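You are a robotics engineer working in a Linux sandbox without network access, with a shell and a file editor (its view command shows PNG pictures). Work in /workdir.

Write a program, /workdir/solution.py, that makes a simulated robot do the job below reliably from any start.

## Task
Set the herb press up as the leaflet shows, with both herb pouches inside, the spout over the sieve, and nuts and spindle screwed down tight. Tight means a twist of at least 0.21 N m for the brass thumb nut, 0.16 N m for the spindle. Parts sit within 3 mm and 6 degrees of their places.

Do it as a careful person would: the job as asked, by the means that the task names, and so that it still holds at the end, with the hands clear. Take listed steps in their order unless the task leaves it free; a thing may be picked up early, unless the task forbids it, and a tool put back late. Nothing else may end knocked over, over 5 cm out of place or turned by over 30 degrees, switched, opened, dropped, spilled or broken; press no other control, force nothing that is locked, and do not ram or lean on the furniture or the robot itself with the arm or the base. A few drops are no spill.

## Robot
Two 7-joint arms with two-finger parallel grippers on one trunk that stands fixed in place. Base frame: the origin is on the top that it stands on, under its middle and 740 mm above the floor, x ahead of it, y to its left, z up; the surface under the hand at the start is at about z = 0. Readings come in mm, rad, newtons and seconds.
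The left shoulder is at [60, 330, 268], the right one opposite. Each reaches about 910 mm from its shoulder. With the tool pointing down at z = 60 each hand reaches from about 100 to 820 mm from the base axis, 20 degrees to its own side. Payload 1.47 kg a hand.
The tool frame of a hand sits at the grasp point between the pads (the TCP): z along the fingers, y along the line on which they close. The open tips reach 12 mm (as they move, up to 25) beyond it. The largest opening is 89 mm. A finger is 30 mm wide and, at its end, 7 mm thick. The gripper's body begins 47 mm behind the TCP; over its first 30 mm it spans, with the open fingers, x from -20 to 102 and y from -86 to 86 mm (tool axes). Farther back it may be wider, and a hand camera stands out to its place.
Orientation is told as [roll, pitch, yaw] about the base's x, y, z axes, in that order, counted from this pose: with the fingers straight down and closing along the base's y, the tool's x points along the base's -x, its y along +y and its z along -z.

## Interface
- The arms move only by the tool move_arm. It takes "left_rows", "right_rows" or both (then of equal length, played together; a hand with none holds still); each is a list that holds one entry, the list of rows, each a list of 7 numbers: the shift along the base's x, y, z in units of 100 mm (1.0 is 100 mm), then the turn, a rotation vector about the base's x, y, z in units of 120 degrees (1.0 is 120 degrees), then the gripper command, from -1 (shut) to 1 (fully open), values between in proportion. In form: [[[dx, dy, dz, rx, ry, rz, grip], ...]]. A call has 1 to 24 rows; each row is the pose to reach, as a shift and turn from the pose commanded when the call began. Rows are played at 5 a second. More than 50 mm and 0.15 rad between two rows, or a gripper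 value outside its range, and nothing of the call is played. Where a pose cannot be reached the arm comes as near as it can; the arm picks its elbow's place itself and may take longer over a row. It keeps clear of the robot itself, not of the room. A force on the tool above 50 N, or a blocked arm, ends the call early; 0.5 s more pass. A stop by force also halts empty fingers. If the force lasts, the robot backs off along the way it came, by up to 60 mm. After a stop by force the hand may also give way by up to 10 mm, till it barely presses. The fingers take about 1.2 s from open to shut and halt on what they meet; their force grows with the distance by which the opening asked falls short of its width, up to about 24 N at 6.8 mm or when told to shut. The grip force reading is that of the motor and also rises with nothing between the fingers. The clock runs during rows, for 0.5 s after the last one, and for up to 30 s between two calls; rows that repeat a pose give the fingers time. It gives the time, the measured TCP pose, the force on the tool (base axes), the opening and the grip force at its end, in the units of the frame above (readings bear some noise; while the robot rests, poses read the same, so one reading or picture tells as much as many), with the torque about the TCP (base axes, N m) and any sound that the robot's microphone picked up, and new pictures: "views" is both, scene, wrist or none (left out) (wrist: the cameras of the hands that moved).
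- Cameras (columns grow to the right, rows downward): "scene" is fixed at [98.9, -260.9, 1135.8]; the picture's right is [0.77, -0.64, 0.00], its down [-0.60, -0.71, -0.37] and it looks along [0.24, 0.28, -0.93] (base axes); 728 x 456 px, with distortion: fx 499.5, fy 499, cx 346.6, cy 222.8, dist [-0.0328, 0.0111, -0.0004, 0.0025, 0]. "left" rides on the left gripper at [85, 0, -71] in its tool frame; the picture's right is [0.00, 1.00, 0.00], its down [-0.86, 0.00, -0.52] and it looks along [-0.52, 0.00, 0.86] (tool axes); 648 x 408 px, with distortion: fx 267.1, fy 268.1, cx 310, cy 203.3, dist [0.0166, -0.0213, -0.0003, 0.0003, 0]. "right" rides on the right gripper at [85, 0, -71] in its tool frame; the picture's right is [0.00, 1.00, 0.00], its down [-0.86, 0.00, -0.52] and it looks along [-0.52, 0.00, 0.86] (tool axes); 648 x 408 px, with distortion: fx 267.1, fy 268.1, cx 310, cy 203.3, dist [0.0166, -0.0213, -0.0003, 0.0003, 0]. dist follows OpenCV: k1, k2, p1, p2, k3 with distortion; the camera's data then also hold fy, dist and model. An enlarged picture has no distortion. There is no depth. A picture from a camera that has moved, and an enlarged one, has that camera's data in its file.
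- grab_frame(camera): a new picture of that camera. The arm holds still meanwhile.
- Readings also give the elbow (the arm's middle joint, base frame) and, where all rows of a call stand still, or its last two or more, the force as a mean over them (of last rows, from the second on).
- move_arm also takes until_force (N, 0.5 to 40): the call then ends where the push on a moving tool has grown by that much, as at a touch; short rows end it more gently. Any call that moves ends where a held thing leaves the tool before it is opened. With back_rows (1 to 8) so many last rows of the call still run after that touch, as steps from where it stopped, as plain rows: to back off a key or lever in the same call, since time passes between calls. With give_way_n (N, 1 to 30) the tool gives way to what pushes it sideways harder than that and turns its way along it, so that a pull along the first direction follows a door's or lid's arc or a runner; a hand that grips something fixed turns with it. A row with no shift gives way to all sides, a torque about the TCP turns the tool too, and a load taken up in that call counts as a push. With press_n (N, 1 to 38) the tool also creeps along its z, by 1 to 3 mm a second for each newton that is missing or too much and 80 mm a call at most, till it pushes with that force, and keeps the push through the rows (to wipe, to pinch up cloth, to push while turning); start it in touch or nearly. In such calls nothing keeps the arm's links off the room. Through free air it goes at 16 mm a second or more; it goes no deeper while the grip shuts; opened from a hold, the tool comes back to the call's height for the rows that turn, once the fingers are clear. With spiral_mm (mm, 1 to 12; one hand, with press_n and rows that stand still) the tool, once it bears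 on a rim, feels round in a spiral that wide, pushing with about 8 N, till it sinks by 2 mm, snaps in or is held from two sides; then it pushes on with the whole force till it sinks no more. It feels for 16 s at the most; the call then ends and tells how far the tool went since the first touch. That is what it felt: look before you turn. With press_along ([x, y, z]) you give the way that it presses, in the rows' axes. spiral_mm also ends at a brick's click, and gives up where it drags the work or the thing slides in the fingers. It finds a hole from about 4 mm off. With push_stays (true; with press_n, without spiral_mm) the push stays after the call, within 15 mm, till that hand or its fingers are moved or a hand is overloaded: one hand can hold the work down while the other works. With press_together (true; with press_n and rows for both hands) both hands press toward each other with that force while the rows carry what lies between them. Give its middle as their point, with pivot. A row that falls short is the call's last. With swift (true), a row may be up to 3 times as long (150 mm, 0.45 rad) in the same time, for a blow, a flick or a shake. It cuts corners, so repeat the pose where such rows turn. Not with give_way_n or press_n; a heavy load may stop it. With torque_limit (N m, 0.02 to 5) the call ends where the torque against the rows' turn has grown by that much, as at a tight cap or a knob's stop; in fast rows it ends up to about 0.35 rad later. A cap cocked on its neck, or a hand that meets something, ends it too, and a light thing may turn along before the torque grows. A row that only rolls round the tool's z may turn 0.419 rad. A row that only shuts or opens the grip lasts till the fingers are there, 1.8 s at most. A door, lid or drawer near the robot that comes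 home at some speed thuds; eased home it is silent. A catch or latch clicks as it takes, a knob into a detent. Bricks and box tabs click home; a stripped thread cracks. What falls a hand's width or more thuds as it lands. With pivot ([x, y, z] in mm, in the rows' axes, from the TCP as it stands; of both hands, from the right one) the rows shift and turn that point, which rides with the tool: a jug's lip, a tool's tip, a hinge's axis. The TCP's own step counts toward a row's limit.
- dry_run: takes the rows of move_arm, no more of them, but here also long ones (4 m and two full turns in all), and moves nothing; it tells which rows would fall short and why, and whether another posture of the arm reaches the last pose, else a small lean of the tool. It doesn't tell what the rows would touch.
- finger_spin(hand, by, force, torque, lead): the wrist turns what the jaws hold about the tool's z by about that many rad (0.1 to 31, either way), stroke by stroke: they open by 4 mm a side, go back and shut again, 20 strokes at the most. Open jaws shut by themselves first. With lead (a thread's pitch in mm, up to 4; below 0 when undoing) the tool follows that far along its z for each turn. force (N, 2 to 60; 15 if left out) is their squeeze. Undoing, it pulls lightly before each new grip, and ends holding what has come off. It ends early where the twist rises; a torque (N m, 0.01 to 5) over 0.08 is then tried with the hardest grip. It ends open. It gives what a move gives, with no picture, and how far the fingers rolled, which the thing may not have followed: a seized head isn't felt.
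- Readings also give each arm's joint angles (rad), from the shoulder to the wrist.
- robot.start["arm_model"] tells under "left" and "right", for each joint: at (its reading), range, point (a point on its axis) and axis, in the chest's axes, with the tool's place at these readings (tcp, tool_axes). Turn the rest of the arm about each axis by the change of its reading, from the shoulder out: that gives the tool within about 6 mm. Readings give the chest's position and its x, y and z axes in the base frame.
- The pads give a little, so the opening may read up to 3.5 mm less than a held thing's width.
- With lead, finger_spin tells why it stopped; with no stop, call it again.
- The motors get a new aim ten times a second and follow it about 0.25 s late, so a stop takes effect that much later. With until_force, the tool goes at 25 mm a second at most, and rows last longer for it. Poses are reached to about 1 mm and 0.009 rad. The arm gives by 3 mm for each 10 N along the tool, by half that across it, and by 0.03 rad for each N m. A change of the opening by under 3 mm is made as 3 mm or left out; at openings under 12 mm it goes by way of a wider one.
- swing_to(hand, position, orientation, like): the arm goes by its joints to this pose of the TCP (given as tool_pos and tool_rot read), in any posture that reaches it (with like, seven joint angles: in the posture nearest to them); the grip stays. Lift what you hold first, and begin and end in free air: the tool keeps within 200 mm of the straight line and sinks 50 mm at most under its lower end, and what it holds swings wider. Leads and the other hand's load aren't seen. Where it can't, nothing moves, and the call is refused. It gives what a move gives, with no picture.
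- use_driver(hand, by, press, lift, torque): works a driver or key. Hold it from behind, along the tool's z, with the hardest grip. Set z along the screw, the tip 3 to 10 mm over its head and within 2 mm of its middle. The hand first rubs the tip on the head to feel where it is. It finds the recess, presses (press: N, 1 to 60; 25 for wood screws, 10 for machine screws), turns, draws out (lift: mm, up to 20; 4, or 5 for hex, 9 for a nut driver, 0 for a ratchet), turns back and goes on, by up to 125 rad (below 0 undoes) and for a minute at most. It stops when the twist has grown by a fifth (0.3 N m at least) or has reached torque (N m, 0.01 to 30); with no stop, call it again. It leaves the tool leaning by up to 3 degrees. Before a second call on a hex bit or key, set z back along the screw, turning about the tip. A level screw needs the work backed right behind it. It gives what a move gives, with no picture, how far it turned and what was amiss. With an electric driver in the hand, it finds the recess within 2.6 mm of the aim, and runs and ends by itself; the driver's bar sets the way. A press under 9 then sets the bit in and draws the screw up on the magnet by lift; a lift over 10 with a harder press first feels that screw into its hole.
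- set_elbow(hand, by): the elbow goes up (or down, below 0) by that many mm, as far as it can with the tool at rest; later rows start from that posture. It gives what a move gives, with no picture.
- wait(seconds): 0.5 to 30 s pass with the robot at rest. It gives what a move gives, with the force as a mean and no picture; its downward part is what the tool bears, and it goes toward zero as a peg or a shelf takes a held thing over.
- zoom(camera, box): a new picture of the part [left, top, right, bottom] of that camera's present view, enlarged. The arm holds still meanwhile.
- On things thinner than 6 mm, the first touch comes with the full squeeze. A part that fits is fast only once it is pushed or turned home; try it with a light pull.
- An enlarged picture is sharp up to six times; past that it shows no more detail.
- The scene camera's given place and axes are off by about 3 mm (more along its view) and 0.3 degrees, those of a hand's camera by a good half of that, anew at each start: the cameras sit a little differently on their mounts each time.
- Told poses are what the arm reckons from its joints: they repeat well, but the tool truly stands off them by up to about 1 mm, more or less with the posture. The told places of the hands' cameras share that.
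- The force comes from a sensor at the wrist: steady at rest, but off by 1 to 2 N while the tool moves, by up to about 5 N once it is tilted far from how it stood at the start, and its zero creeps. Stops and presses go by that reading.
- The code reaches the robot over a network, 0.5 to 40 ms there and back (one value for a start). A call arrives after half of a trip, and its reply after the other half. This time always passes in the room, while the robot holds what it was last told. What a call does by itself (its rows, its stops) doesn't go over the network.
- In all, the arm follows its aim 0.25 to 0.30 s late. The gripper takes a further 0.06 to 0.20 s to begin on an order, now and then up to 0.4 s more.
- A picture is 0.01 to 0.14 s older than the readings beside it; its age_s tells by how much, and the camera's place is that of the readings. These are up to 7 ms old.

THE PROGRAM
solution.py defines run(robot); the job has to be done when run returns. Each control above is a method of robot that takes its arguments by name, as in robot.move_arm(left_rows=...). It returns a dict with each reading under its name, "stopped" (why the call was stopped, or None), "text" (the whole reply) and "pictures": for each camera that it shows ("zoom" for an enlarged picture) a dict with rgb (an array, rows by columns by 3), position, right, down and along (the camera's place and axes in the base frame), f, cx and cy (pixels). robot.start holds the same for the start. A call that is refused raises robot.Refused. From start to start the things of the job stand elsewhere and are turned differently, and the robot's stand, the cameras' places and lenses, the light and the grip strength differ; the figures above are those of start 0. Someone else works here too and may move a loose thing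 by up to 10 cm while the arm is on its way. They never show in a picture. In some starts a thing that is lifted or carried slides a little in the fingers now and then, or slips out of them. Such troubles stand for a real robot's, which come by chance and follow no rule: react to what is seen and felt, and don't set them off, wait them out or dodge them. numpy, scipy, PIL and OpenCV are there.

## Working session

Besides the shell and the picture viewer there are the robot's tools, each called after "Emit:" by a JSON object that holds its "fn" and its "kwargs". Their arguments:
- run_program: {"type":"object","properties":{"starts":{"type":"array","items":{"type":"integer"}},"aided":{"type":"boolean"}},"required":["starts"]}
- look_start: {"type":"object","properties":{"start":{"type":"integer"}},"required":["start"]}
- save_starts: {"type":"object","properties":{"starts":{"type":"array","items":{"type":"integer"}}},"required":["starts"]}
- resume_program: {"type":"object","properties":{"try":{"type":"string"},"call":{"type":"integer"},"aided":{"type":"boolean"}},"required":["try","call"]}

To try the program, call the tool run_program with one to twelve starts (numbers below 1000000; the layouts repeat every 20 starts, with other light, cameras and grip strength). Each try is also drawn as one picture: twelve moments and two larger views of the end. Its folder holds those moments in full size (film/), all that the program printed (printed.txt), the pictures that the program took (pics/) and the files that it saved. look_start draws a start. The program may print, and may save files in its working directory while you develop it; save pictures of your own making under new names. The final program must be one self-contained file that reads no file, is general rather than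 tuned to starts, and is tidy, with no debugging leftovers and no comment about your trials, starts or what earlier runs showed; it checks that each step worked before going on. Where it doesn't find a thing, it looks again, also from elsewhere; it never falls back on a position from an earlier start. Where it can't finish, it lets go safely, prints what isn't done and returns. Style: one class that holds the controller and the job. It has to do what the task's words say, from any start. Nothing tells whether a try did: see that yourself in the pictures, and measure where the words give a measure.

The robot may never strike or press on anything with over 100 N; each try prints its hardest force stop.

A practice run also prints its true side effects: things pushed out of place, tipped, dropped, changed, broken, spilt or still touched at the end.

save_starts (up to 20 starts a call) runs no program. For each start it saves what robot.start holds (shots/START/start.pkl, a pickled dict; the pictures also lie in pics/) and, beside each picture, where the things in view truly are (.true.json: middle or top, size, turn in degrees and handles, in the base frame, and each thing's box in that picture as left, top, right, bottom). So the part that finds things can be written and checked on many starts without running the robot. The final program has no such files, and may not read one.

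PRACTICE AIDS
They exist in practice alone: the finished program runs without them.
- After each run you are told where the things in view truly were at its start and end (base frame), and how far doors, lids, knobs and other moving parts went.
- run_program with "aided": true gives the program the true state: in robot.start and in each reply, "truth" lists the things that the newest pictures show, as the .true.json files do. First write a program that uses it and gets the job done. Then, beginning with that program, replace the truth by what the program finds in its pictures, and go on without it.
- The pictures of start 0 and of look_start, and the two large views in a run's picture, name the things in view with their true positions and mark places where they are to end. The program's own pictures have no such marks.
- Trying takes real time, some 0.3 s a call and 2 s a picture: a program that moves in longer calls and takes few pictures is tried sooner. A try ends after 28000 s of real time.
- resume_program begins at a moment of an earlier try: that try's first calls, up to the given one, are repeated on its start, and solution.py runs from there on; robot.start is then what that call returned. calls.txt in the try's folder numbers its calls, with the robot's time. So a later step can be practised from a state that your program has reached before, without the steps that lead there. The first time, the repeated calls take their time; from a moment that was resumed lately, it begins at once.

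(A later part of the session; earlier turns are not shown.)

```bash
cd /workdir && cat src/20_arm.py
```

```text
class HerbPress:
    """Assembles the herb press with whichever arm suits each step."""

    def __init__(self, robot):
        self.robot = robot
        self.reading = robot.start
        self.chains = {hand: self.zero_chain(hand) for hand in HANDS}
        self.grip = {hand: 1.0 for hand in HANDS}
        self.mount = {hand: np.eye(4) for hand in HANDS}
        self.load = {hand: None for hand in HANDS}
        self.aim = {hand: self.tool(hand) for hand in HANDS}
        self.lens = {hand: Rec(seat=np.linalg.inv(self.tool(hand)) @ camera_pose(picture), focal=picture["f"],
                               centre=np.array([picture["cx"], picture["cy"]]),
                               size=np.array(picture["rgb"].shape[1::-1]), offset=np.zeros(3), rows=0.6 * np.eye(7)[3:6])
                     for hand, picture in robot.start["pictures"].items() if hand in HANDS}
        self.places = {}
        self.last_seen = {}
        self.in_press = []
        self.off_centre = set()
        self.propped = set()
        self.blocked = []
        self.held = None
        self.solids = {"mast": [cylinder(48, (0, 90), x=-5), box((-110, 78), (-26, 26), (70, 125)),
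                                cylinder(24, (0, 640), frame=pose(turn([0, -0.253, 0]), [-6, 0, 110])),
                                box((-210, -50), (-90, 90), (690, 900))]}
        self.rng = np.random.default_rng(0)

    # ------------------------------------------------------------------ arm model

    def zero_chain(self, hand):
        """The arm's joint axes, tool and covering balls with all joints at zero."""
        model = self.robot.start["arm_model"][hand]
        points = np.array(model["point"], float) + self.robot.start["chest position"]
        axes = np.array(model["axis"], float)
        axes /= np.linalg.norm(axes, axis=1, keepdims=True)
        tool = pose(Rotation.from_matrix(np.array(model["tool_axes"]).T).as_matrix(),
                    np.add(model["tcp"], self.robot.start["chest position"]))
        for i, angle in enumerate(model["at"]):
            back = turn(-angle * axes[i])
            undo = pose(back, points[i] - back @ points[i])
            points[i:], axes[i:], tool = apply(undo, points[i:]), axes[i:] @ back.T, undo @ tool
        mirror = [1, -1 if hand == "left" else 1, 1]
        return Rec(points=points, axes=axes, tool=tool, limits=np.array(model["range"], float),
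                   balls=points[0] + ARM_BALLS[:, 1:4] * mirror, sense=np.sign(axes[6] @ tool[:3, 2]))

    def links(self, hand, joints):
        """For each row of joint angles the poses of base and links; the last one is the tool's."""
        chain = self.chains[hand]
        poses = np.tile(np.eye(4), (len(joints), 9, 1, 1))
        for i in range(7):
            step = np.tile(np.eye(4), (len(joints), 1, 1))
            step[:, :3, :3] = turn(joints[:, i:i + 1] * chain.axes[i])
            step[:, :3, 3] = chain.points[i] - step[:, :3, :3] @ chain.points[i]
            poses[:, i + 1] = poses[:, i] @ step
        poses[:, 8] = poses[:, 7] @ chain.tool
        return poses

    def solve(self, hand, targets, seeds, keep_swivel=True):
        """Joint angles for tool poses, and which of them are reached well inside the joints' ranges."""
        chain, joints = self.chains[hand], np.array(seeds, float)
        for _ in range(30):
            poses = self.links(hand, joints)
            error = np.hstack([(targets[:, :3, 3] - poses[:, 8, :3, 3]) / 300,
                               turn_between(poses[:, 8, :3, :3], targets[:, :3, :3])])
            reached = np.abs(error).max(1) < 3e-4
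            if reached.all():
                break
            axes = np.einsum("nkij,kj->nki", poses[:, :7, :3, :3], chain.axes)
            points = np.einsum("nkij,kj->nki", poses[:, :7, :3, :3], chain.points) + poses[:, :7, :3, 3]
            rates = np.concatenate([np.cross(axes, poses[:, 8:, :3, 3] - points) / 300, axes], 2)
            if keep_swivel:
                rates[:, 2] = 0
            normal = np.swapaxes(rates, 1, 2) @ rates + 1e-3 * np.eye(6)
            step = (rates @ np.linalg.solve(normal, error[..., None]))[..., 0]
            joints += step / np.maximum(1, np.abs(step).max(1, keepdims=True) / 0.5)
        joints = (joints + np.pi) % (2 * np.pi) - np.pi
        inside = ((joints > chain.limits[:, 0] + 0.07) & (joints < chain.limits[:, 1] - 0.07)).all(1)
        return joints, reached & inside & (joints[:, 3] > 0.62)

    def postures(self, hand, targets, swivels):
        """Elbow-up postures for each tool pose and each angle of the upper arm's roll joint."""
        chain = self.chains[hand]
        targets = np.repeat(targets, len(swivels), 0)
        wrist = targets[:, :3, 3] - 247 * targets[:, :3, 2] - chain.points[0]
        bearing = np.arctan2(wrist[:, 1], wrist[:, 0])
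        heading = np.arctan2(-targets[:, 0, 1], targets[:, 1, 1])
        seeds = np.tile([0, -0.2, 0, 2.0, 0, 1.3, 0], (len(targets), 1))
        seeds[:, 2] = np.tile(swivels, len(targets) // len(swivels))
        seeds[:, 0] = bearing * chain.axes[0, 2] - seeds[:, 2]
        seeds[:, 6] = (bearing - heading) * chain.axes[0, 2] - np.pi
        return self.solve(hand, targets, seeds)

    def ball_centres(self, hand, poses):
        links = poses[:, ARM_BALLS[:, 0].astype(int)]
        return np.einsum("nkij,kj->nki", links[..., :3, :3], self.chains[hand].balls) + links[..., :3, 3]

    def outline(self, hand, joints):
        """Centres and radii of balls that cover arm and hand, for each row of joint angles."""
        poses = self.links(hand, joints)
        centres = HAND_BALLS[:, :3] @ np.swapaxes(poses[:, 8, :3, :3], 1, 2) + poses[:, 8:, :3, 3]
        return (np.concatenate([self.ball_centres(hand, poses), centres], 1),
                np.concatenate([ARM_BALLS[:, 4], HAND_BALLS[:, 3]]))

    def cloud(self, tools, opening, load):
        """Points all over hand and load for each tool pose; those of the finger ends come first."""
        local = np.vstack(hand_points(round(opening)) + [surface_points(solid, 14) for solid in load or []])
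        return local @ np.swapaxes(tools[:, :3, :3], 1, 2) + tools[:, None, :3, 3]

    def clearance(self, hand, joints, opening, load=None, ignore=(), alone=False):
        """For each row of joint angles, how far arm, hand and load stay from all that is known.

        With alone, only the other arm's column and shoulder count, for the rest of it can make way.
        """
        if len(joints) > 200:
            return np.concatenate([self.clearance(hand, part, opening, load, ignore, alone)
                                   for part in np.array_split(joints, len(joints) // 200 + 1)])
        poses = self.links(hand, joints)
        balls, radii = self.ball_centres(hand, poses), ARM_BALLS[:, 4] + ARM_MARGIN
        points = self.cloud(poses[:, 8], opening, load)
        first = sum(map(len, hand_points(round(opening))[:4])) if "bench" in ignore else 0
        least = np.minimum((balls[:, 4:, 2] - radii[4:]).min(1), points[:, first:, 2].min(1))
        for name, solids in self.solids.items():
            for solid in solids if name not in ignore else []:
                least = np.minimum(least, (distance_to(solid, balls[:, 4:]) - radii[4:]).min(1))
                near = distance_to(solid, poses[:, 8, :3, 3]) < 230
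                least[near] = np.minimum(least[near], distance_to(solid, points[near]).min(1))
        if alone:
            centres, sizes = self.chains[OTHER[hand]].points[0] + PARKED_BALLS[:, :3], PARKED_BALLS[:, 3]
        else:
            (centres,), sizes = self.outline(OTHER[hand], self.joints(OTHER[hand])[None])
        return np.min([least, ball_gap(points[:, ::4], 0, balls[:, :9], radii[:9]),
                       ball_gap(balls[:, 17:], radii[17:], balls[:, :7], ARM_BALLS[:7, 4]),
                       ball_gap(balls, radii, centres, sizes + ARM_MARGIN),
                       ball_gap(points[:, ::4], 0, centres, sizes + ARM_MARGIN)], axis=0)

    def rate(self, hand, routes, opening, load=None, ignore=(), alone=False):
        """The best posture for each route (a row of tool poses): its joints all along, its clearance and its cost."""
        routes, count = np.array(routes), len(SWIVELS)
        joints, valid = self.postures(hand, routes[:, 0], SWIVELS)
        index, track = np.nonzero(valid)[0] // count, joints[valid][:, None]
        for step in range(1, routes.shape[1]):
            if len(index):
                joints, valid = self.solve(hand, routes[index, step], track[:, -1], keep_swivel=False)
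                index, track = index[valid], np.concatenate([track, joints[:, None]], 1)[valid]
        if not len(index):
            return []
        gaps = self.clearance(hand, track.reshape(-1, 7), opening, load, ignore, alone).reshape(len(index), -1)
        costs = (np.maximum(0, 1 - gaps / 22) ** 2).max(1) * 12 + (np.maximum(0, 1 - gaps / 45) ** 2).mean(1) * 2
        costs += 0.3 * np.abs(track[:, 0, 2]) + 0.12 * np.abs(track[:, 0] - self.joints(hand)).sum(1)
        spare = np.minimum(track - self.chains[hand].limits[:, 0], self.chains[hand].limits[:, 1] - track)
        costs += 4 * np.maximum(0, 1 - spare / 0.25).max((1, 2))
        costs += self.rng.uniform(0, 0.3, len(costs))
        best = [min(np.nonzero(index == i)[0], key=costs.__getitem__) for i in np.unique(index)]
        options = [Rec(hand=hand, index=index[i], route=routes[index[i]], joints=track[i], gap=gaps[i].min(),
                       cost=costs[i]) for i in best]
        return sorted((option for option in options if option.gap > 2), key=lambda option: option.cost)

    # ------------------------------------------------------------------ motion

    def call(self, name, **arguments):
        try:
            reply = getattr(self.robot, name)(**arguments)
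        except self.robot.Refused as refusal:
            raise RuntimeError(f"{name} was refused: {refusal}") from refusal
        self.trace("  call", name, reply) if reply.get("stopped") else None
        if "t" in reply and "left_tool_pos" in reply:
            self.reading = reply
        return reply

    def joints(self, hand):
        return np.array(self.reading[hand + "_joint angles"], float)

    def tool(self, hand):
        axes = Rotation.from_euler("xyz", self.reading[hand + "_tool_rot"]).as_matrix() @ DOWNWARD
        return pose(axes, self.reading[hand + "_tool_pos"])

    def opening(self, hand):
        return self.reading[hand + "_grip_width"]

    def force(self, hand):
        return np.array(self.reading[hand + "_ft_force"], float)

    def play(self, hand, steps, **options):
        """Play (shift, rotation vector) steps with the present grip. False if something stopped them."""
        rows = [[*map(float, np.divide(shift, 100)), *map(float, np.divide(spin, 2 * np.pi / 3)), self.grip[hand]]
                for shift, spin in steps]
        stopped = self.call("move_arm", **{hand + "_rows": [rows]}, **options)["stopped"]
        shift, spin = steps[-1]
        aim = pose(turn(spin) @ self.aim[hand][:3, :3], self.aim[hand][:3, 3] + shift)
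        astray = np.linalg.norm(aim[:3, 3] - self.tool(hand)[:3, 3]) > 6
        self.aim[hand] = self.tool(hand) if stopped or astray or "press_n" in options else aim
        return not stopped

    def nudge(self, hand, shift, spin=(0, 0, 0), step=25.0, swing=0.12, **options):
        """Move the tool along a straight line, by step mm and swing rad a row if the call has rows enough."""
        shift, spin = np.asarray(shift, float), np.asarray(spin, float)
        count = int(np.ceil(np.clip(max(np.linalg.norm(shift) / step, np.linalg.norm(spin) / swing), 1, 23)))
        shares = [(k + 1) / count for k in range(count)] + [1.0]
        return self.play(hand, [(shift * share, spin * share) for share in shares], **options)

    def wrist(self, hand):
        """How far the wrist has rolled about the tool's z, in the sense that tightens."""
        return self.joints(hand)[6] * self.chains[hand].sense

    def roll(self, hand, angle, pitch=0.0, **options):
        """Roll the tool about its z, following a thread of that pitch. False if something stopped it."""
        half = self.aim[hand][:3, 2] * angle / 2
        return all(self.nudge(hand, half * pitch / (2 * np.pi), half, swing=0.36, **options) for _ in range(2))

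    def glide(self, hand, target, **options):
        """Move the tool straight to a pose that its camera has given. False if it does not get there."""
        aim = shifted(self.aim[hand], self.lens[hand].offset)
        return (self.nudge(hand, target[:3, 3] - aim[:3, 3], turn_between(aim[:3, :3], target[:3, :3]), **options)
                and np.linalg.norm((self.tool(hand) - target)[:3, 3]) < 5)

    def set_opening(self, hand, opening):
        self.grip[hand] = float(np.clip(2 * opening / FULL_OPENING - 1, -1, 1))
        self.nudge(hand, (0, 0, 0))

    def lifted(self, hand, postures, height, unfold=0.0):
        """The postures with the tool brought up to at least that height, where the arm can do so.

        A folded arm also reaches out, by that share of the rise.
        """
        tools = self.links(hand, postures)[:, 8]
        outward = (tools[:, :3, 3] - self.chains[hand].points[0]) * [1, 1, 0]
        outward *= unfold * (postures[:, 3:4] > 2.5) / np.linalg.norm(outward, axis=1, keepdims=True)
        tools[:, :3, 3] += np.maximum(0, height - tools[:, 2, 3:]) * (UP + outward)
        joints, valid = self.solve(hand, tools, postures)
        return np.where(valid[:, None], joints, postures)

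    def find_way(self, hand, goal):
        """Joint-space waypoints to the goal: straight, else over the top, else by a detour."""
        start, opening, load = self.joints(hand), self.opening(hand), self.load[hand]

        def measure(joints):
            """Clearance, height of the lowest point over the travel floor, and where the hand is, seen from above."""
            lowest = self.cloud(self.links(hand, joints)[:, 8], opening, load)[..., 2].min(1)
            return (self.clearance(hand, joints, opening, load), lowest - TRAVEL_FLOOR,
                    self.outline(hand, joints)[0][:, -len(HAND_BALLS):, :2])

        def clear(margin, *stops):
            """Whether the way keeps the margin. Near tight ends it need only widen as the hand moves aside."""
            for first, last in zip(stops, stops[1:]):
                gaps, heights, spots = measure(np.linspace(first, last, int(np.abs(last - first).max() / 0.035) + 2))
                aside = np.linalg.norm(spots[:, None] - end_spots, axis=3).max(2)
                needed = np.maximum(end_gaps + 0.15 * aside, np.minimum(end_gaps + aside, 5)).min(1) - 2
                if (gaps < np.minimum(needed, margin)).any() or \
                        (heights < np.minimum((end_heights + aside).min(1) - 2, 18)).any():
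                    return False
            return True

        end_gaps, end_heights, end_spots = measure(np.array([start, goal]))
        require(end_gaps[1] > 0, f"the {hand} arm has no room where it is to go")
        if clear(18, start, goal):
            return [goal]
        limits = self.chains[hand].limits
        for margin, detours in ((18, 0), (18, 40), (10, 0), (6, 120)):
            for unfold, height in itertools.product((0, 1.2), (140, 190, 240, 290, 350, 420)):
                first, last = self.lifted(hand, np.array([start, goal]), height, unfold)
                if not clear(margin, last, goal):
                    continue
                if load and not detours:        # a load stays low for as long as it can
                    vias = start + np.outer((0.7, 0.5, 0.3), last - start)
                    low = self.links(hand, vias)[:, 8]
                    low[:, 2, 3] = self.tool(hand)[2, 3]
                    vias, valid = self.solve(hand, low, vias)
                    for via in vias[valid]:
                        if clear(margin, start, via, last):
                            return [via, last, goal]
                if not clear(margin, start, first):
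                    continue
                if not detours and clear(margin, first, last):
                    return [first, last, goal]
                vias = (first + last) / 2 + self.rng.normal(size=(detours + 1, 7)) * [.4, .4, .4, .4, .2, .3, .6]
                vias = np.clip(vias, limits[:, 0] + 0.12, limits[:, 1] - 0.12)
                vias = vias[self.clearance(hand, vias, opening, load) > margin]
                for via in sorted(vias, key=lambda q: np.abs(2 * q - first - last).sum())[:detours // 8]:
                    if clear(margin, first, via, last):
                        return [first, via, last, goal]
        raise RuntimeError(f"the {hand} arm finds no clear way")

    def carry(self, hand, joints):
        """Follow the way to a near posture at a gentle pace, so that a load that slips is not flung."""
        def steps(count):
            tools = self.links(hand, np.linspace(self.joints(hand), joints, count + 1))[:, 8]
            return np.stack([(tools - self.aim[hand])[:, :3, 3], turn_between(self.aim[hand][:3, :3], tools[:, :3, :3])], 1)

        count = int(np.ceil((np.linalg.norm(np.diff(steps(20), axis=0), axis=2) * 20 / [24, 0.13]).max()))
        if count > 18:
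            self.carry(hand, (self.joints(hand) + joints) / 2)
            return self.carry(hand, joints)
        require(self.play(hand, steps(count)[1:]), f"the {hand} arm was stopped on its way")

    def travel(self, hand, goal):
        """Swing to a posture along a checked way."""
        for waypoint in self.find_way(hand, goal):
            start = self.joints(hand)
            change = np.abs(waypoint - start)
            count = int(np.ceil(max(change[:6].max() / 0.7, change[6] / 2.0))) if change.max() > 0.01 else 0
            for k in range(count):
                joints = start + (waypoint - start) * (k + 1) / count
                if self.load[hand]:
                    self.carry(hand, joints)
                    if np.abs(self.joints(hand) - joints).max() < 0.08:
                        continue
                tool = self.links(hand, joints[None])[0, 8]
                angles = Rotation.from_matrix(tool[:3, :3] @ DOWNWARD).as_euler("xyz")
                stopped = self.call("swing_to", hand=hand, position=tool[:3, 3].tolist(),
                                    orientation=angles.tolist(), like=joints.tolist())["stopped"]
                self.aim[hand] = self.tool(hand) if stopped else tool
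                require(not stopped, f"the {hand} arm was stopped on its way")

    def make_way(self, hand, postures):
        """Park the other arm clear of the hand's way through these postures, unless it is clear already."""
        other, stops = OTHER[hand], np.vstack([self.joints(hand), postures])
        way = np.vstack([np.linspace(start, end, 6) for route in (stops, self.lifted(hand, stops, 290))
                         for start, end in zip(route, route[1:])])
        centres, radii = self.outline(hand, way)
        swivel, tilt, bearing, bend = self.rng.uniform((-1.4, -0.8, -1.6, 0.9), (1.4, 0.4, 1.0, 2.4), (500, 4)).T
        now = self.joints(other)
        joints = np.column_stack([bearing - swivel, tilt, swivel, bend, 0 * tilt, np.pi - tilt - bend, now[6] + 0 * tilt])
        joints = np.vstack([now, joints[self.clearance(other, joints, self.opening(other)) > 22]])
        balls, sizes = self.outline(other, joints)
        gaps = np.min([ball_gap(balls[:, 4:], sizes[4:], some, radii) for some in centres], axis=0)
        costs = 12 * np.abs(joints - now).sum(1) - np.minimum(gaps, 110) + 0.3 * np.maximum(0, 300 - balls[:, -2, 2])
        for i in np.argsort(costs)[:8] if gaps[0] < 70 else ():
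            try:
                return self.travel(other, joints[i])
            except RuntimeError:
                continue

    def go(self, hand, postures):
        """Clear the way for all the postures and swing to the first."""
        self.make_way(hand, postures)
        self.travel(hand, postures[0])
```

```bash
cd /workdir && cat src/30_survey.py src/40_sight.py
```

```text
    # ------------------------------------------------------------------ looking

    def note(self, name, place):
        self.places[name], self.last_seen[name] = place, apply(place, SHAPES[kind_of(name)].middle)
        self.solids[name] = placed(place, SHAPES[kind_of(name)].solids)

    def forget(self, name):
        self.places.pop(name, None)
        self.solids.pop(name, None)
        self.propped.discard(name)

    def screens(self, *but):
        """All known solids but those of the named things."""
        return [solid for name, solids in self.solids.items() if name not in but for solid in solids]

    def unexplained(self, shot, name, error=np.eye(4)):
        """The shot without the edges of all known things but the named one."""
        return without_edges(shot, [(SHAPES[kind_of(other)], error @ place)
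                                    for other, place in self.places.items() if other != name])

    def learn_seat(self, hand, camera):
        """A camera's told place is its seat on the tool plus a steady offset from the tool's reading: tell them apart."""
        lens, tool = self.lens[hand], self.tool(hand)
        lens.rows = np.vstack([lens.rows, np.hstack([tool[:3, :3], np.eye(3), (camera - tool)[:3, 3:]])])
        lens.seat[:3, 3], lens.offset = np.linalg.lstsq(lens.rows[:, :6], lens.rows[:, 6], rcond=None)[0].reshape(2, 3)

    def snap(self, hand, window):
        """A shot of that window of the hand camera's view."""
        picture = self.call("zoom", camera=hand, box=[round(float(v)) for v in window])["pictures"]["zoom"]
        shot = make_shot(picture, self.mount[hand])
        self.learn_seat(hand, shot.told)
        shot.hand, shot.tool = hand, shot.told @ np.linalg.inv(self.lens[hand].seat)
        shot.screens = placed(shot.tool, hand_solids(self.opening(hand))[:-2])
        self.keep("snap", shot, picture)
        return shot

    def look(self, hand, points, margin=14):
        """A shot that is filled by the points, with a margin in mm."""
        lens = self.lens[hand]
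        view = Rec(camera=self.tool(hand) @ lens.seat, focal=lens.focal, centre=lens.centre)
        pixels = project(view, (points[:, None] + margin * np.vstack([np.eye(3), -np.eye(3)])).reshape(-1, 3))
        low, high = pixels.min(0).clip(0, lens.size), pixels.max(0).clip(0, lens.size)
        finest = lens.focal / np.linalg.norm(points.mean(0) - view.camera[:3, 3]) / 3.5     # 3.5 pixels a mm
        size = lens.size * np.clip(((high - low) / lens.size).max(), min(max(finest, 0.25), 1), 1)
        corner = ((low + high - size) / 2).clip(0, lens.size - size)
        return self.snap(hand, [*corner, *(corner + size)])

    def overview(self, hand, y, near, jitter=0.0):
        """Two wide shots from high above, of the bench near the robot or of its far part."""
        x, z, pitch = (320, 350, 0.55) if near else (360, 380, 0.0)
        origin = np.array([x, y, z]) + jitter * self.rng.uniform(-1, 1, 3) * [1, 1, 0]
        routes = [[pose(yawed(a) @ turn([0, pitch, 0]) @ DOWNWARD, origin)] for a in np.linspace(-0.45, 0.45, 7)]
        self.solids["anything"] = [box((100, 700), (-700, 700), (0, 165))]
        options = self.rate(hand, routes, self.opening(hand), alone=True)
        try:
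            require(options, "no posture")
            self.go(hand, options[0].joints)
        except RuntimeError:
            return []
        finally:
            del self.solids["anything"]
        width, height = self.lens[hand].size
        return [self.snap(hand, [left * width, 0, (left + 0.57) * width, 0.64 * height]) for left in (0, 0.43)]

    def overviews(self, jitter=0.0):
        sides = {"right": -230, "left": self.places["frame"][1, 3] + 270}
        return [shot for near in (False, True) for hand in sides for shot in self.overview(hand, sides[hand], near, jitter)]

    def find(self, shots, names, least=0.5, lost=None, around=None):
        """Find the named things in the shots, the surest first. Gives the names that are still missing.

        Things of the lost kind may have tumbled. In shots from around a spot, they may also lie on other things.
        """
        for name in names:
            self.forget(name)
        screens = self.screens() + [cylinder(68, (0, 90), *chain.points[0, :2]) for chain in self.chains.values()]
        bench = grid((380, 720, 0), 3) + [380, 40, 0]
        block = bench[distance_to(self.solids["block"][0], bench) < 1] if "block" in self.solids else bench[:0]
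        for solid in screens:
            bench = bench[distance_to(solid, bench + 5 * UP) > 7]
        found = [sighting for kind in dict.fromkeys(map(kind_of, names))
                 for rests, spots in ((SHAPES[kind].rests[:None if kind == lost else 1], bench), (SHAPES[kind].perches, block))
                 for rest in rests for shot in shots for sighting in sightings(shot, kind, rest, spots, screens)]
        if around is not None:
            for shot in shots:
                shot.wiped = self.unexplained(shot, names[0])
            found = [confirmed(shots, sighting, screens) for sighting in surest(found, 10)]
            if all(sighting.score < 0.7 for sighting in found):
                found += [confirmed(shots, start, screens) for start in propped_sightings(shots, lost, around, screens)]
            self.trace("   propped", [(apply(f.place, SHAPES[f.kind].middle).round(), round(np.degrees(lean(f.place))), round(float(f.score), 2), f.propped) for f in sorted(found, key=lambda f: -f.score)[:3]])
        missing = list(names)
        while found := [s for s in found if s.score > least and s.kind in map(kind_of, missing)]:
            best = max(found, key=lambda sighting: sighting.score)
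            name = next(name for name in missing if kind_of(name) == best.kind)
            self.note(name, best.place)
            if best.propped:
                self.propped.add(name)
            self.trace("found", name, self.last_seen[name], round(np.degrees(lean(best.place))), round(best.score, 2))
            missing.remove(name)
            found = [s for s in found if s is not best and not overlaps(s, best.kind, best.place)]
        return missing

    def find_fixture(self, shots, kind):
        """Find the leaflet or the block, which stand to the right of the press. False if no shot shows it."""
        shape, screens, results = SHAPES[kind], self.screens(kind), []
        guess = apply(self.places["frame"], FIXTURES[kind].near)
        for shot in shots:
            if in_view(shot, guess[None]).all():
                place = search(shot, shape, [pose(yawed(a), guess) for a in np.arange(-0.14, 0.15, 0.02)],
                               FIXTURES[kind].reach, 3, screens)
                place = fit([shot], shape, place, (4, 4, 0.5, 0.002, 0.002, 0.03), screens)
                score, share = judge(shot, shape, place, screens)
                results.append((score * min(1, 2 * share), place))
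        score, place = max(results, key=lambda result: result[0], default=(0, None))
        if score > 0.5:
            self.trace("found", kind, place[:3, 3], round(score, 2))
            self.note(kind, place)
        return score > 0.5

    def calibrate(self, hand):
        """Learn the camera's seat on the hand from shots of the frame with the wrist rolled three ways."""
        frame, shape, screens = self.places["frame"], SHAPES["frame"], self.screens("frame")
        routes = [[frame @ pose(yawed(a) @ DOWNWARD, (-15, 0, 250))] for a in np.arange(0, 6.2, 0.8)]
        options = self.rate(hand, routes, self.opening(hand), alone=True)
        require(options, f"the {hand} arm cannot reach the press")
        joints, shots = options[0].joints[0].copy(), []
        for roll in np.array([2.1, 0, -2.1]) * np.copysign(1, self.joints(hand)[6]):
            joints[6] = roll
            self.go(hand, joints[None])
            shots.append(self.look(hand, apply(frame, shape.bounds[shape.bounds[:, 2] < 70]), 4))
        guesses = [shifted(frame, z * UP) for z in np.arange(-9, 10, 1.5)]
        seen = [fit([shot], shape, search(shot, shape, guesses, (12, 12, 0), 1.5, screens),
                    (3, 3, 3, 0.01, 0.01, 0.02), screens) for shot in shots]
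        rates = np.vstack([np.hstack([np.eye(3)[:, :2], -shot.camera[:3, :3]]) for shot in shots])
        x, y, *offset = np.linalg.lstsq(rates, np.concatenate([place[:3, 3] for place in seen]), rcond=None)[0]
        frame = pose(yawed(np.mean([heading(place) for place in seen])), (x, y, 0))
        for shot in shots:
            shot.camera = shot.camera @ pose(np.eye(3), offset)
        for _ in range(2):
            frame = fit(shots, shape, frame, (3, 3, 0.2, 0.002, 0.002, 0.01), screens, (2, 2, 2, 0.005, 0.005, 0.005))
        scores = [judge(shot, shape, frame, screens)[0] for shot in shots]
        self.trace("calibrated", hand, frame[:3, 3], turn_between(np.eye(3), frame[:3, :3]) * 57.3, np.round(scores, 2))
        [self.keep("calib", shot, [("frame", frame)]) for shot in shots]
        require(np.mean(scores) > 0.6, f"the {hand} camera does not make out the frame")
        self.mount[hand] = np.linalg.inv(shots[0].told) @ shots[0].camera
        self.trace("mount", self.mount[hand][:3, 3], turn_between(np.eye(3), self.mount[hand][:3, :3]) * 57.3)
        self.note("frame", pose(yawed(heading(frame)), frame[:3, 3] * [1, 1, 0]))

    def survey(self):
        """Find the press and what stands round it, calibrate both cameras on it, and find the parts."""
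        shots = []
        self.solids["room"] = [box((-2000, 2000), (480, 1200), (0, 2000))]
        for hand, y in (("right", -230), ("right", -60), ("left", 200)):
            shots += self.overview(hand, y, near=False)
            if not self.find(shots[-2:], ["frame"], 0.55):
                break
        require("frame" in self.places, "the press frame was not found")
        self.solids["room"] = placed(self.places["frame"], ROOM)
        shots += self.overview("right", -230, near=True)
        for near in (False, True):
            shots += self.overview("left", self.places["frame"][1, 3] + 270, near)
        for kind in FIXTURES:
            found = self.find_fixture(shots, kind) or self.find_fixture(self.overviews(60), kind)
            require(found, f"the {kind} was not found")
        for hand in HANDS:
            self.persist(self.calibrate, hand)
        for shot in shots:
            shot.camera = shot.told @ self.mount[shot.hand]
        self.find_fixture(shots, "block")
        if self.find(shots, list(STEPS)):
            self.find(shots + self.overviews(70), list(STEPS))

    # ------------------------------------------------------------------ close looks

    def sight(self, shot, name, guesses, reach, spread, screens, pivot=None):
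        """The place of a thing that the shot shows near one of the guesses, and how well it shows there."""
        shape = SHAPES[kind_of(name)]
        if name == "pan":       # only its small lugs and spout tell how it is turned
            guesses = [guess @ at(0, 0, 0, a) for guess in guesses for a in np.arange(-0.14, 0.15, 0.02)]
        place = search(shot, shape, guesses, (reach, reach, 0), reach / 7, screens)
        spread = (*spread[:5], spread[5] if shape.turns or abs(place[2, 2]) < 0.98 else 1e-4)
        place = fit([shot], shape, place, spread, screens, pivot=pivot)
        self.keep("sight", shot, [(name, place)])
        return place, judge(shot, shape, place, screens)[0]

    def sight_base(self, shot, base, screens):
        """Where the shot shows the frame or the block. What is in the press is noted as moving with the frame."""
        known = self.places[base]
        seen, score = self.sight(shot, base, [known], 3.5 if base == "frame" else 7, (1.5, 1.5, 0.7, 0.002, 0.002, 0.01),
                                 screens + self.screens(base))
        self.trace("  ", base, seen[:3, 3] - known[:3, 3], round(score, 2))
        if score < 0.5:
            return known
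        moved = at(*seen[:2, 3], 0, heading(seen)) @ np.linalg.inv(known)
        for name in [base] + (self.in_press if base == "frame" else []):
            self.note(name, moved @ self.places[name])
        return seen

    def sight_part(self, shot, name):
        """Where the shot shows a loose part that was known before, or None."""
        known, screens = self.places[name], self.screens(name)
        if name in self.propped:
            place, score = self.sight(shot, close_up(kind_of(name)), [known], 7, (2, 2, 1, 0.03, 0.03, 0.03), screens)
        elif lean(known) > 0.2:
            tilt, reach = (0.1, 14) if name == "spindle" else (0.01, 7)
            guesses = swivelled(SHAPES[kind_of(name)], known, np.arange(-0.12, 0.13, 0.03))
            place, score = self.sight(shot, name, guesses, reach, (3, 3, 1.5, tilt, tilt, 0.1), screens)
            if name == "spindle" and lean(known) < 2:
                knob, bearing = apply(place, SHAPES[name].middle), np.arctan2(-place[1, 2], -place[0, 2])
                guesses = [at(*knob[:2], 0, bearing + yaw) @ rest
                           for yaw in np.arange(-0.14, 0.15, 0.02) for rest in SHAPES["threaded"].rests]
                place, score = self.sight(shot, "threaded", guesses, 4.9, (1, 1, 0.7, 0.02, 0.02, 0.02), screens)
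        elif name == "spindle":
            hole = apply(self.sight_base(shot, "block", []), 17 * UP)
            guesses = [at(*hole[:2], 4, heading(known) + a) for a in np.arange(-0.5, 0.55, 0.1)]
            place = search(shot, SHAPES[name], guesses, (8, 8, 0), 1, screens)
            slant = turn(np.cross(UP, place[:3, 3] - hole) / 66)
            guess = pose(slant, hole - slant @ hole) @ at(*hole[:2], 4, heading(place))
            place, score = self.sight(shot, name, [guess], 0.7, (0.4, 0.4, 0.7, 0.05, 0.05, 0.1), screens, hole)
        else:
            tilt = 0.05 if lean(known) > 0.03 else 0.003
            place, score = self.sight(shot, name, [known], 8.4, (3, 3, 1, tilt, tilt, 0.06), screens)
        self.trace("   seen", place[:3, 3], place[:3, 3] - known[:3, 3], round(lean(place), 3), round(score, 2))
        return place if score > 0.4 else None

    def sight_load(self, shot):
        """Where the shot shows the held part: as it was gripped, unless it has slid or swung in the fingers."""
        held, spread = self.held, (1.5, 1.5, 1.2, 0.03, 0.03, 0.03)
        kind = "threaded" if held.name == "spindle" and abs(held.place[2, 2]) < 0.95 else kind_of(held.name)
        rolls = np.arange(-0.5, 0.55, 0.1) if held.name == "spindle" else [0]
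        place, score = self.sight(shot, kind, [shot.tool @ held.place @ at(0, 0, 0, a) for a in rolls], 2.1, spread, [])
        pads = shot.tool @ raised(12)
        swung = [shifted(pads @ pose(turn([0, swing, 0]), (0, 0, 0)) @ np.linalg.inv(pads) @ place, -4 * UP)
                 for swing in np.arange(-0.3, 0.31, 0.015 if kind == "threaded" else 0.05)]
        slid = search(shot, SHAPES[kind], swung, (8, 0, 8), 0.8, axes=pads[:3, :3])
        other, other_score = self.sight(shot, kind, [slid], 0.7, spread, [])
        self.trace("   alternative", round(score, 2), round(other_score, 2), (other - place)[:3, 3]) if other_score > score + 0.03 else None
        if other_score > score + 0.1:
            place, score = other, other_score
        change = np.linalg.inv(shot.tool) @ place
        self.trace("   load", change[:3, 3] - held.place[:3, 3], turn_between(held.place[:3, :3], change[:3, :3]) * 57.3, round(score, 2))
        require(score > 0.42, "it does not show in the fingers")
        held.place = change
        self.load[held.hand] = placed(change, SHAPES[kind_of(held.name)].solids)
        return place

    def seat_of(self, name):
        """A part's place in the press, centred on the part that takes it."""
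        step = STEPS[name]
        seat = self.places["frame"] @ step.seat
        if step.support in self.in_press:
            seat[:2, 3] = self.places[step.support][:2, 3]
        return seat

    def sight_pouch(self, shot, name, seat):
        """Note a pouch where the plain top within its rim shows in the sleeve. False if none lies that high."""
        rim, inner, top = (edges[:, in_view(shot, edges[0], self.screens(name))] for edges in
                           (apply(seat, ring(radius, z)) for radius, z in ((22.2, 18), (20, 18), (18, 20))))
        mouth = apply(self.places["sleeve"], SHAPES["sleeve"].patch[:1])
        olive = [sample(shot.colour, project(shot, points))[0, :, 2] > 0.14 for points in (top[:1], mouth)]
        if min(len(edges[0]) for edges in (rim, inner, top)) < 10 or olive[0].mean() < 0.85 or olive[1].mean() > 0.2:
            return False
        self.trace("   olive", olive[0].mean(), olive[1].mean())
        shifts = grid((3.6, 3.6, 0), 0.3)
        shifts = shifts[np.linalg.norm(shifts, axis=1) < 3.6]
        rough = sample(shot.areas[1], project(shot, inner[0] + shifts[:, None])).mean(1)
        self.note(name, shifted(self.seat_of(name), shifts[(edge_score(shot, rim, shifts, 0.2) - 1.5 * rough).argmax()]))
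        self.trace("   seated", name, (self.places[name] - self.places["frame"])[:2, 3])
        return True

    def sight_seated(self, hand, name, heights=(0,), reach=2.8, spread=(1.5, 1.5, 0.4, 0.02, 0.02, 0.05)):
        """Look for a part at these heights over its seat and note it there. False if it does not show."""
        shape = SHAPES[kind_of(name)]
        self.note(name, self.seat_of(name))
        shot = self.look(hand, np.vstack([apply(self.places[name] @ raised(z), shape.bounds) for z in heights]
                                         + [apply(self.places["frame"], ring(50, 65)[0])]), 8)
        error = raised(self.sight_base(shot, "frame", [])[2, 3])
        seat, screens = error @ self.seat_of(name), self.screens(name)
        if kind_of(name) == "pouch":
            return self.sight_pouch(shot, name, seat)
        rolls = np.arange(0, 1, 0.13) if name == "spindle" else [0]
        seen, score = self.sight(shot, name, [seat @ at(0, 0, z, a) for z in heights for a in rolls], reach, spread, screens)
        self.note(name, np.linalg.inv(error) @ seen)
        patch = apply(seen, shape.patch[0])
        patch = patch[in_view(shot, patch, screens)]
        tint = colour_score(shot, shape, patch[None])[0] if len(patch) else 0
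        fresh = judge(self.unexplained(shot, name, error), shape, seen, screens)[0]
        face_up = name != "disc" or edge_score(shot, apply(seen, shape.marks), grid((1, 1, 0), 0.5)).max() > 0.35
        self.trace("   seated", name, self.off_seat(name)[:3, 3], turn_between(np.eye(3), self.off_seat(name)[:3, :3]) * 57.3, np.round([score, fresh, tint, face_up], 2))
        return score > 0.42 and fresh > 0.3 and tint > 0.3 and face_up

    def sight_screwed(self, hand, name):
        """How high a part stands over its seat on its thread."""
        heights = np.arange(-4 * STEPS[name].thread.bears, STEPS[name].drop + 6, 1.5)
        for attempt in range(3):
            hand = self.hover_seat(name) if attempt else hand
            if self.sight_seated(hand, name, heights, 0.7, (0.4, 0.4, 2, 0.02, 0.02, 0.1)):
                return self.off_seat(name)[2, 3]
        return None

    def off_seat(self, name):
        return np.linalg.inv(self.places["frame"] @ STEPS[name].seat) @ self.places[name]

    def hover(self, spot, heights, bearing=None):
        """Bring whichever hand suits to where its camera sees a spot from above, best from that bearing. Gives the hand."""
        routes = [[at(*spot[:2], z, a) @ pose(turn([0, tilt, 0]) @ DOWNWARD, (back * (spot[2] - z), 0, 0))]
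                  for a in np.arange(0, 6.2, 0.5) for z in heights for tilt, back in ((0, 0), (0.3, 0), (0, 0.3))]
        options = [option for hand in HANDS for option in self.rate(hand, routes, FULL_OPENING, alone=True)]
        require(options, "no arm reaches over it")
        for option in options if bearing is not None else ():
            eye = apply(option.route[0], self.lens[option.hand].seat[:3, 3])
            option.cost += np.linalg.norm((eye - spot - 110 * yawed(bearing)[0])[:2]) / 25
        option = min(options, key=lambda option: option.cost)
        self.go(option.hand, option.joints)
        if self.opening(option.hand) < 40:
            self.set_opening(option.hand, 70)
        return option.hand

    def hover_seat(self, name):
        seat = self.seat_of(name)[:3, 3]
        return self.hover(seat + self.rng.uniform(-25, 25, 3), (max(seat[2] + 130, 240),))

    def find_around(self, name, spot, least):
        """Look for a part, however it lies, from three sides of a spot. False if it does not show."""
        kind, before, spot, shots = kind_of(name), self.places.get(name), spot * [1, 1, 0], []
        for bearing in self.rng.uniform(0, 7) + np.array([0, 2.1, 4.2]):
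            with contextlib.suppress(RuntimeError):
                shots.append(self.look(self.hover(spot, (250, 290, 330), bearing), spot[None], 150))
        if not shots:
            return before is not None
        if self.find(shots, [name], least, kind, spot):
            return False
        shape, close = SHAPES[kind], self.look(shots[-1].hand, self.last_seen[name][None], 65)
        place = self.places[name]
        if kind == "crossbar":
            self.note(name, max((place, turned_over(shape, place)), key=lambda face: collar_shows(shots, face)))
            self.trace("   collar", [round(collar_shows(shots, face)) for face in (place, turned_over(shape, place))], self.places[name][:3, 2])
        elif shape.marks is not None and abs(place[2, 2]) > 0.8:
            plain, marked = sorted((place, turned_over(shape, place)), key=lambda face: apply(face, shape.marks)[0, :, 2].mean())
            score = edge_score(close, apply(marked, shape.marks), grid((2.5, 2.5, 0), 0.5)).max()
            self.trace("   marks", round(score, 2))
            self.note(name, marked if score > 0.4 else plain)
        elif kind == "disc" and before is not None and place[:3, 2] @ before[:3, 2] < 0:
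            self.note(name, turned_over(shape, place))      # on its edge, its outline does not tell the faces apart
        return True

    def look_for(self, name):
        """Find a part again: by turns round the spot where it was, and all over the bench."""
        spot, loose = self.last_seen.get(name), [other for other in STEPS if other not in self.in_press]
        for jitter, least in ((0, 0.52), (60, 0.47), (75, 0.42)):
            if spot is not None and self.find_around(name, spot, least):
                return
            self.find(self.overviews(jitter), loose, least, kind_of(name))
            if name in self.places and self.find_around(name, self.last_seen[name], least):
                return
        raise RuntimeError(f"the {name} was not found")
```

```bash
cd /workdir && sed -n 1,260p src/50_job.py
```

```text
    # ------------------------------------------------------------------ planning

    def options(self, hand, routes, points, opening, ignore):
        """The hand's options for routes at whose start its camera should see the points."""
        options = self.rate(hand, routes, opening, ignore=ignore, alone=True)
        screens = [solid for solid in self.screens(*ignore) if distance_to(solid, points[0]) < 110]
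        for option in options:
            option.cost += 8 * hidden(screens, points, apply(option.route[0], self.lens[hand].seat[:3, 3]), 0).mean()
        return options

    def ways_to_take(self, hand, name, grasps, spare):
        """The hand's options for gripping a part, with the fingers opened so much wider than it."""
        place, shape = self.places[name], SHAPES[kind_of(name)]
        ways = [(grasp, twist) for grasp in grasps for twist in twists_of(kind_of(name), place)
                if from_above(place @ twist @ grasp.tool, grasp.width)]
        if not ways:
            return []
        heights = apply(place, shape.bounds)[:, 2]
        rise = max(80 - heights.min(), heights.max() + 55 - (place @ grasps[0].tool)[2, 3])
        perched = distance_to(self.solids["block"][0], self.last_seen[name] * [1, 1, 0] + UP) < 0
        leave = [(48 - heights.min()) * UP, np.array([-45, 0, rise])] if perched else [rise * UP]     # away from the leaflet
        routes = [[shifted(place @ twist @ grasp.tool, lift) for lift in (*leave[1:], rise * UP, rise / 2 * UP, 0)]
                  for grasp, twist in ways]
        seated = np.linalg.norm((place - self.seat_of(name))[:2, 3]) < 10
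        below = ["block"] if perched else self.in_press if seated else []
        options = self.options(hand, routes, apply(place, shape.patch[0, ::3]), grasps[0].width + spare,
                               (name, "bench", *below))
        for option in options:
            (option.grasp, option.twist), option.rise, option.leave, option.spare = ways[option.index], rise, leave, spare
            if any(way.hand == hand and alike(way.route[-1], option.route[-1]) for way in self.blocked):
                option.cost, option.gap = option.cost + 12, 1
        return options

    def ways_to_put(self, hand, name, grasps, step):
        """The hand's options for bringing a part that it holds by one of the grasps to one of the step's seats."""
        base = self.places.get(step.base, np.eye(4))
        ways = [(grasp, seat) for grasp in grasps for seat in step.seats if from_above(seat @ grasp.tool, grasp.width)]
        if not ways:
            return []
        wait = (step.drop + step.depth + HOVER) * UP
        routes = [[shifted(base @ seat @ grasp.tool, lift) for lift in (wait + [step.aside, 0, 0], wait, step.drop * UP)]
                  for grasp, seat in ways]
        mouth = apply(base @ step.seat, ring(20, step.drop + step.depth + 1)[0, ::4])
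        options = self.options(hand, routes, mouth, grasps[0].width + 10, (name, "bench", *self.in_press))
        for option in options:
            (option.grasp, option.seat), option.step = ways[option.index], step
            option.cost += 3 * abs(option.joints[0, 6] * self.chains[hand].sense + 2.5) if step.thread else 0     # a wrist wound back
        return options

    def plans(self, name, families, step, spare=16):
        """Pairs of a way to take the part and a way to put it down, the best first. A family's grasps share a width."""
        pairs = []
        for hand, grasps in itertools.product(HANDS, families):
            takes = self.ways_to_take(hand, name, grasps, spare)
            puts = self.ways_to_put(hand, name, grasps, step) if takes else []
            pairs += [(take, put) for take in takes for put in puts if take.grasp is put.grasp]
        return sorted(pairs, key=lambda pair: pair[0].cost + pair[1].cost + pair[0].grasp.cost
                      + 0.1 * np.abs(pair[0].joints[0] - pair[1].joints[0]).sum())

    def plans_ahead(self, name):
        """Plans that bring a part to its seat, or the lying spindle into the block's hole."""
        place = self.places[name]
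        if name == "spindle" and lean(place) > 0.3:
            return self.plans(name, [KNOB_GRASPS], INTO_HOLE, 18)
        return self.plans(name, [upright_grasps(kind_of(name))], STEPS[name])

    def free_spots(self, name):
        """Four spots on the bench, before or beside the press, that have room for a part."""
        frame = self.places["frame"][:3, 3]
        spots = grid((140, 300, 0), 20) + [370, frame[1] / 2, 0]
        room = np.min([distance_to(solid, spots + 15 * UP) for solid in self.screens(name)], axis=0)
        worth = np.minimum(room, 110) - 0.12 * np.linalg.norm(spots - frame, axis=1) + self.rng.uniform(0, 10, len(spots))
        for _ in range(4):
            spot = spots[worth.argmax()]
            worth[np.linalg.norm(spots - spot, axis=1) < 90] = -np.inf
            yield spot

    def free_step(self, name, rest):
        """A step that lays a part in that rest on a free spot."""
        shape, screens = SHAPES[kind_of(name)], self.screens(name)
        rolls = twists_of(kind_of(name), rest) if abs(rest[2, 2]) < 0.98 else [np.eye(4)]
        seats = [at(*spot) @ twist @ rest @ roll for spot in self.free_spots(name) for twist in twists(8) for roll in rolls]
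        step = make_step(seats[0], seats[0][2, 3] + 55, 6, None, base=None)
        step.seats = [seat for seat in seats
                      if min(distance_to(solid, apply(seat, shape.bounds)).min() for solid in screens) > 18]
        return step

    def leads_on(self, name, seat):
        """Whether the part could well be brought ahead from that seat."""
        place = self.places[name]
        self.note(name, seat)
        plans = self.plans_ahead(name)
        self.note(name, place)
        return any(min(take.gap, 3 * put.gap) > 12 for take, put in plans)

    def plan_relocation(self, name, room):
        """A plan that moves a part to a spot from where it can be brought ahead, or at least turns it that way."""
        kind, place = kind_of(name), self.places[name]
        for rest in landings(kind):
            if lean(rest) > lean(place) + 0.25:
                break
            step, usual = self.free_step(name, rest), rest is SHAPES[kind].rests[0]
            families = (grasps_between(kind, place, rest) if lean(place) > 0.2
                        else [upright_grasps(kind, (0, 0.15, -0.15, 0.3, -0.3, 0.5, -0.5, 0.7, -0.7))])
            for spare in (16, 8):
                plans = [plan for plan in self.plans(name, families, step, spare) if plan[0].gap > room]
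                for _ in range(8):
                    if plans and (not usual or self.leads_on(name, plans[0][1].seat)):
                        return plans[0]
                    plans = [plan for plan in plans if plan[1].seat is not plans[0][1].seat]
        return None

    def next_move(self, name):
        """Which part to move, and how: this one ahead or to a better spot, else a close neighbour out of its way."""
        ahead = self.plans_ahead(name)[:1]
        if ahead and ahead[0][0].gap > 8:
            return name, *ahead[0]
        outline = apply(self.places[name], SHAPES[kind_of(name)].bounds)
        gaps = {other: min(distance_to(solid, outline).min() for solid in self.solids[other])
                for other in STEPS if other in self.places and other not in self.in_press}
        for part in [name] + sorted((other for other in gaps if other != name and gaps[other] < 45), key=gaps.get):
            if plan := self.plan_relocation(part, 5):
                return part, *plan
        plans = [plan for plan in (*ahead, self.plan_relocation(name, 0)) if plan]
        return (name, *max(plans, key=lambda plan: plan[0].gap)) if plans else None

    # ------------------------------------------------------------------ taking and placing

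    def resight(self, name, way, within=np.inf):
        """Note anew a part that is to be taken. False unless it shows within so many mm of where it was."""
        known, spot = self.places[name], (way.twist @ way.grasp.tool)[:3, 3]
        place = self.sight_part(self.look(way.hand, apply(known, SHAPES[kind_of(name)].bounds), 20), name)
        if place is None or np.linalg.norm(apply(place, spot) - apply(known, spot)) > within:
            return False
        self.note(name, place)
        way.twist = min(twists_of(kind_of(name), place), key=lambda twist: np.linalg.norm(
            turn_between(way.route[0][:3, :3], (place @ twist @ way.grasp.tool)[:3, :3])))
        return True

    def reach_round(self, name, way):
        """Bring the open fingers down round a part. If it then seems to have moved, go up and look again."""
        hand = way.hand
        for last in (False, True):
            if not self.resight(name, way):
                self.forget(name)
                raise RuntimeError("it is no longer where it was")
            grip = self.places[name] @ way.twist @ way.grasp.tool
            self.glide(hand, shifted(grip, way.rise * UP))
            if not self.glide(hand, grip, until_force=5):
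                self.blocked.append(way)
                raise RuntimeError("the fingers do not get down round it")
            if self.resight(name, way, 3.5) or last:
                break
            self.glide(hand, shifted(grip, way.rise * UP))
        closer = self.places[name] @ way.twist @ way.grasp.tool
        if np.linalg.norm((closer - grip)[:3, 3]) > 1.5:
            self.glide(hand, closer, until_force=4)

    def take(self, name, way):
        """From over a part: look at it from close by, grip it and lift it."""
        hand, width = way.hand, way.grasp.width
        self.set_opening(hand, width + way.spare)
        self.reach_round(name, way)
        self.set_opening(hand, width - 4 if kind_of(name) == "pouch" else 0)
        self.trace("   grip", self.opening(hand), self.reading[hand + "_finger_force"], self.force(hand))
        origin = self.places[name] @ way.twist
        off = np.linalg.inv(self.tool(hand)) @ origin @ way.grasp.tool      # the pads square and centre the part
        place = pose(turn(turn_between(np.eye(3), off[:3, :3]) * [0, 1, 0]), off[:3, 3] * [1, 0, 1]) @ np.linalg.inv(way.grasp.tool)
        self.forget(name)
        self.held = Rec(name=name, hand=hand, grasp=way.grasp, origin=origin, place=place)
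        self.load[hand] = placed(place, SHAPES[kind_of(name)].solids)
        require(self.holding(), "the fingers did not close on it")
        for shift in np.diff(way.leave, axis=0, prepend=0):
            require(self.nudge(hand, shift) and self.holding(), "it slipped while it was lifted")
        self.trace("   lifted", self.opening(hand), self.reading[hand + "_finger_force"], self.force(hand))

    def holding(self):
        """Whether the fingers stand as they do on the part that they took."""
        held = self.held
        under, over = (7, 4) if held.name == "spindle" else (3.5, 3)
        return -under < self.opening(held.hand) - held.grasp.width < over

    def line_up(self, way):
        """Sight the held part and its seat together. Gives the tool's pose for where the part is let go."""
        hand, step, shape = way.hand, way.step, SHAPES[kind_of(self.held.name)]
        base = self.places.get(step.base, np.eye(4))
        shot = self.look(hand, np.vstack([apply(self.tool(hand) @ self.held.place, shape.bounds),
                                          apply(base @ way.seat, ring(45, step.drop + step.depth)[0])]), 8)
        place = self.sight_load(shot)
        screens = placed(place, shape.solids)
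        if step.base:
            base = self.sight_base(shot, step.base, screens)
        target = shifted(self.places.get(step.base, base) @ way.seat, (step.drop + base[2, 3]) * UP)
        if len(step.seats) > 2:
            target[:3, :3] = turn(np.cross(place[:3, 2], target[:3, 2])) @ place[:3, :3]
        return target @ np.linalg.inv(self.held.place)

    def lower(self, way, spread):
        """Try the held part on the middle of its support and on spots so far round it. True if it got in.

        Once it is in, it is slid to its proper place, so that small errors do not add up from part to part.
        """
        hand, step = way.hand, way.step
        goal, middle = self.line_up(way), np.zeros(3)
        if step.support in self.in_press:
            middle[:2] = (self.places[step.support] - self.places["frame"] @ step.seat)[:2, 3]
        self.glide(hand, shifted(goal, middle + (step.depth + HOVER) * UP))
        beyond = 0 if step.drop and not step.thread else 3
        for aside in middle + spread * PECKS:
            if not self.glide(hand, shifted(goal, aside + (step.depth + 4) * UP), until_force=4):
                return False
            self.glide(hand, shifted(goal, aside - beyond * UP), step=1.2, until_force=3)
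            self.trace("   down", aside, self.tool(hand)[:3, 3] + self.lens[hand].offset - goal[:3, 3], self.force(hand), self.opening(hand))
            require(self.holding(), "it slipped over its seat")
            if self.tool(hand)[2, 3] < goal[2, 3] + step.slack:
                if not step.thread and np.linalg.norm(aside) > 0.6:
                    self.nudge(hand, 0.2 * UP - aside, step=0.5, until_force=3)
                return True
            self.nudge(hand, 4 * UP)
        return False

    def start_thread(self, hand):
        """Press the held part on its thread and turn it as far as the wrist goes. True if it then withstands a pull."""
        room = WRIST_ROLL - self.wrist(hand)
        for _ in range(2):
            pivot = (self.tool(hand) @ self.held.place - self.tool(hand))[:3, 3]
            self.nudge(hand, (0, 0, 0), -room / 2 * UP, press_n=4, press_along=[0, 0, -1], pivot=pivot.tolist(),
                       torque_limit=0.15)
            self.trace("   turned", (self.tool(hand) @ self.held.place)[:3, 3], self.joints(hand)[6], self.force(hand), self.reading[hand + "_moment"])
        caught = not self.nudge(hand, 5 * UP, step=1, until_force=3)
        self.trace("   pulled", caught, (self.tool(hand) @ self.held.place)[:3, 3], self.force(hand))
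        return caught

    def let_go(self, rise):
        hand, kind, opening = self.held.hand, kind_of(self.held.name), self.opening(self.held.hand)
        for extra in (1.5, HOLDS[kind].release) if kind == "pouch" else (HOLDS[kind].release,):     # it is to fall straight
            self.set_opening(hand, opening + extra)
        self.held = self.load[hand] = None
        self.nudge(hand, rise * UP)
        self.trace("   let go", self.opening(hand), self.force(hand))

    def put(self, way):
        """Carry the held part to its seat, set it in and draw the hand back."""
        hand, name, step = way.hand, self.held.name, way.step
        for attempt in range(3):
            self.go(hand, way.joints)
            require(self.holding(), "it slipped on the way")
            if self.lower(way, 1 + attempt) and (not step.thread or self.start_thread(hand)):
                place = self.tool(hand) @ self.held.place
                self.let_go(min(step.depth, 15) + 45)
                return self.note(name, place if step.thread else shifted(place, -step.drop * UP))
            self.nudge(hand, (way.route[0] - self.tool(hand))[2, 3] * UP, until_force=8)
        raise RuntimeError("it does not go into its seat")

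    def put_aside(self):
        """Put the held part on a free spot, or the upright spindle in the block's hole, else back where it came from."""
        hand, name, grasp, origin = self.held.hand, self.held.name, self.held.grasp, self.held.origin
        steps = [self.free_step(name, rest) for rest in landings(kind_of(name))]
        steps = [INTO_HOLE] if name == "spindle" and abs(grasp.tool[2, 2]) > 0.9 else steps
```

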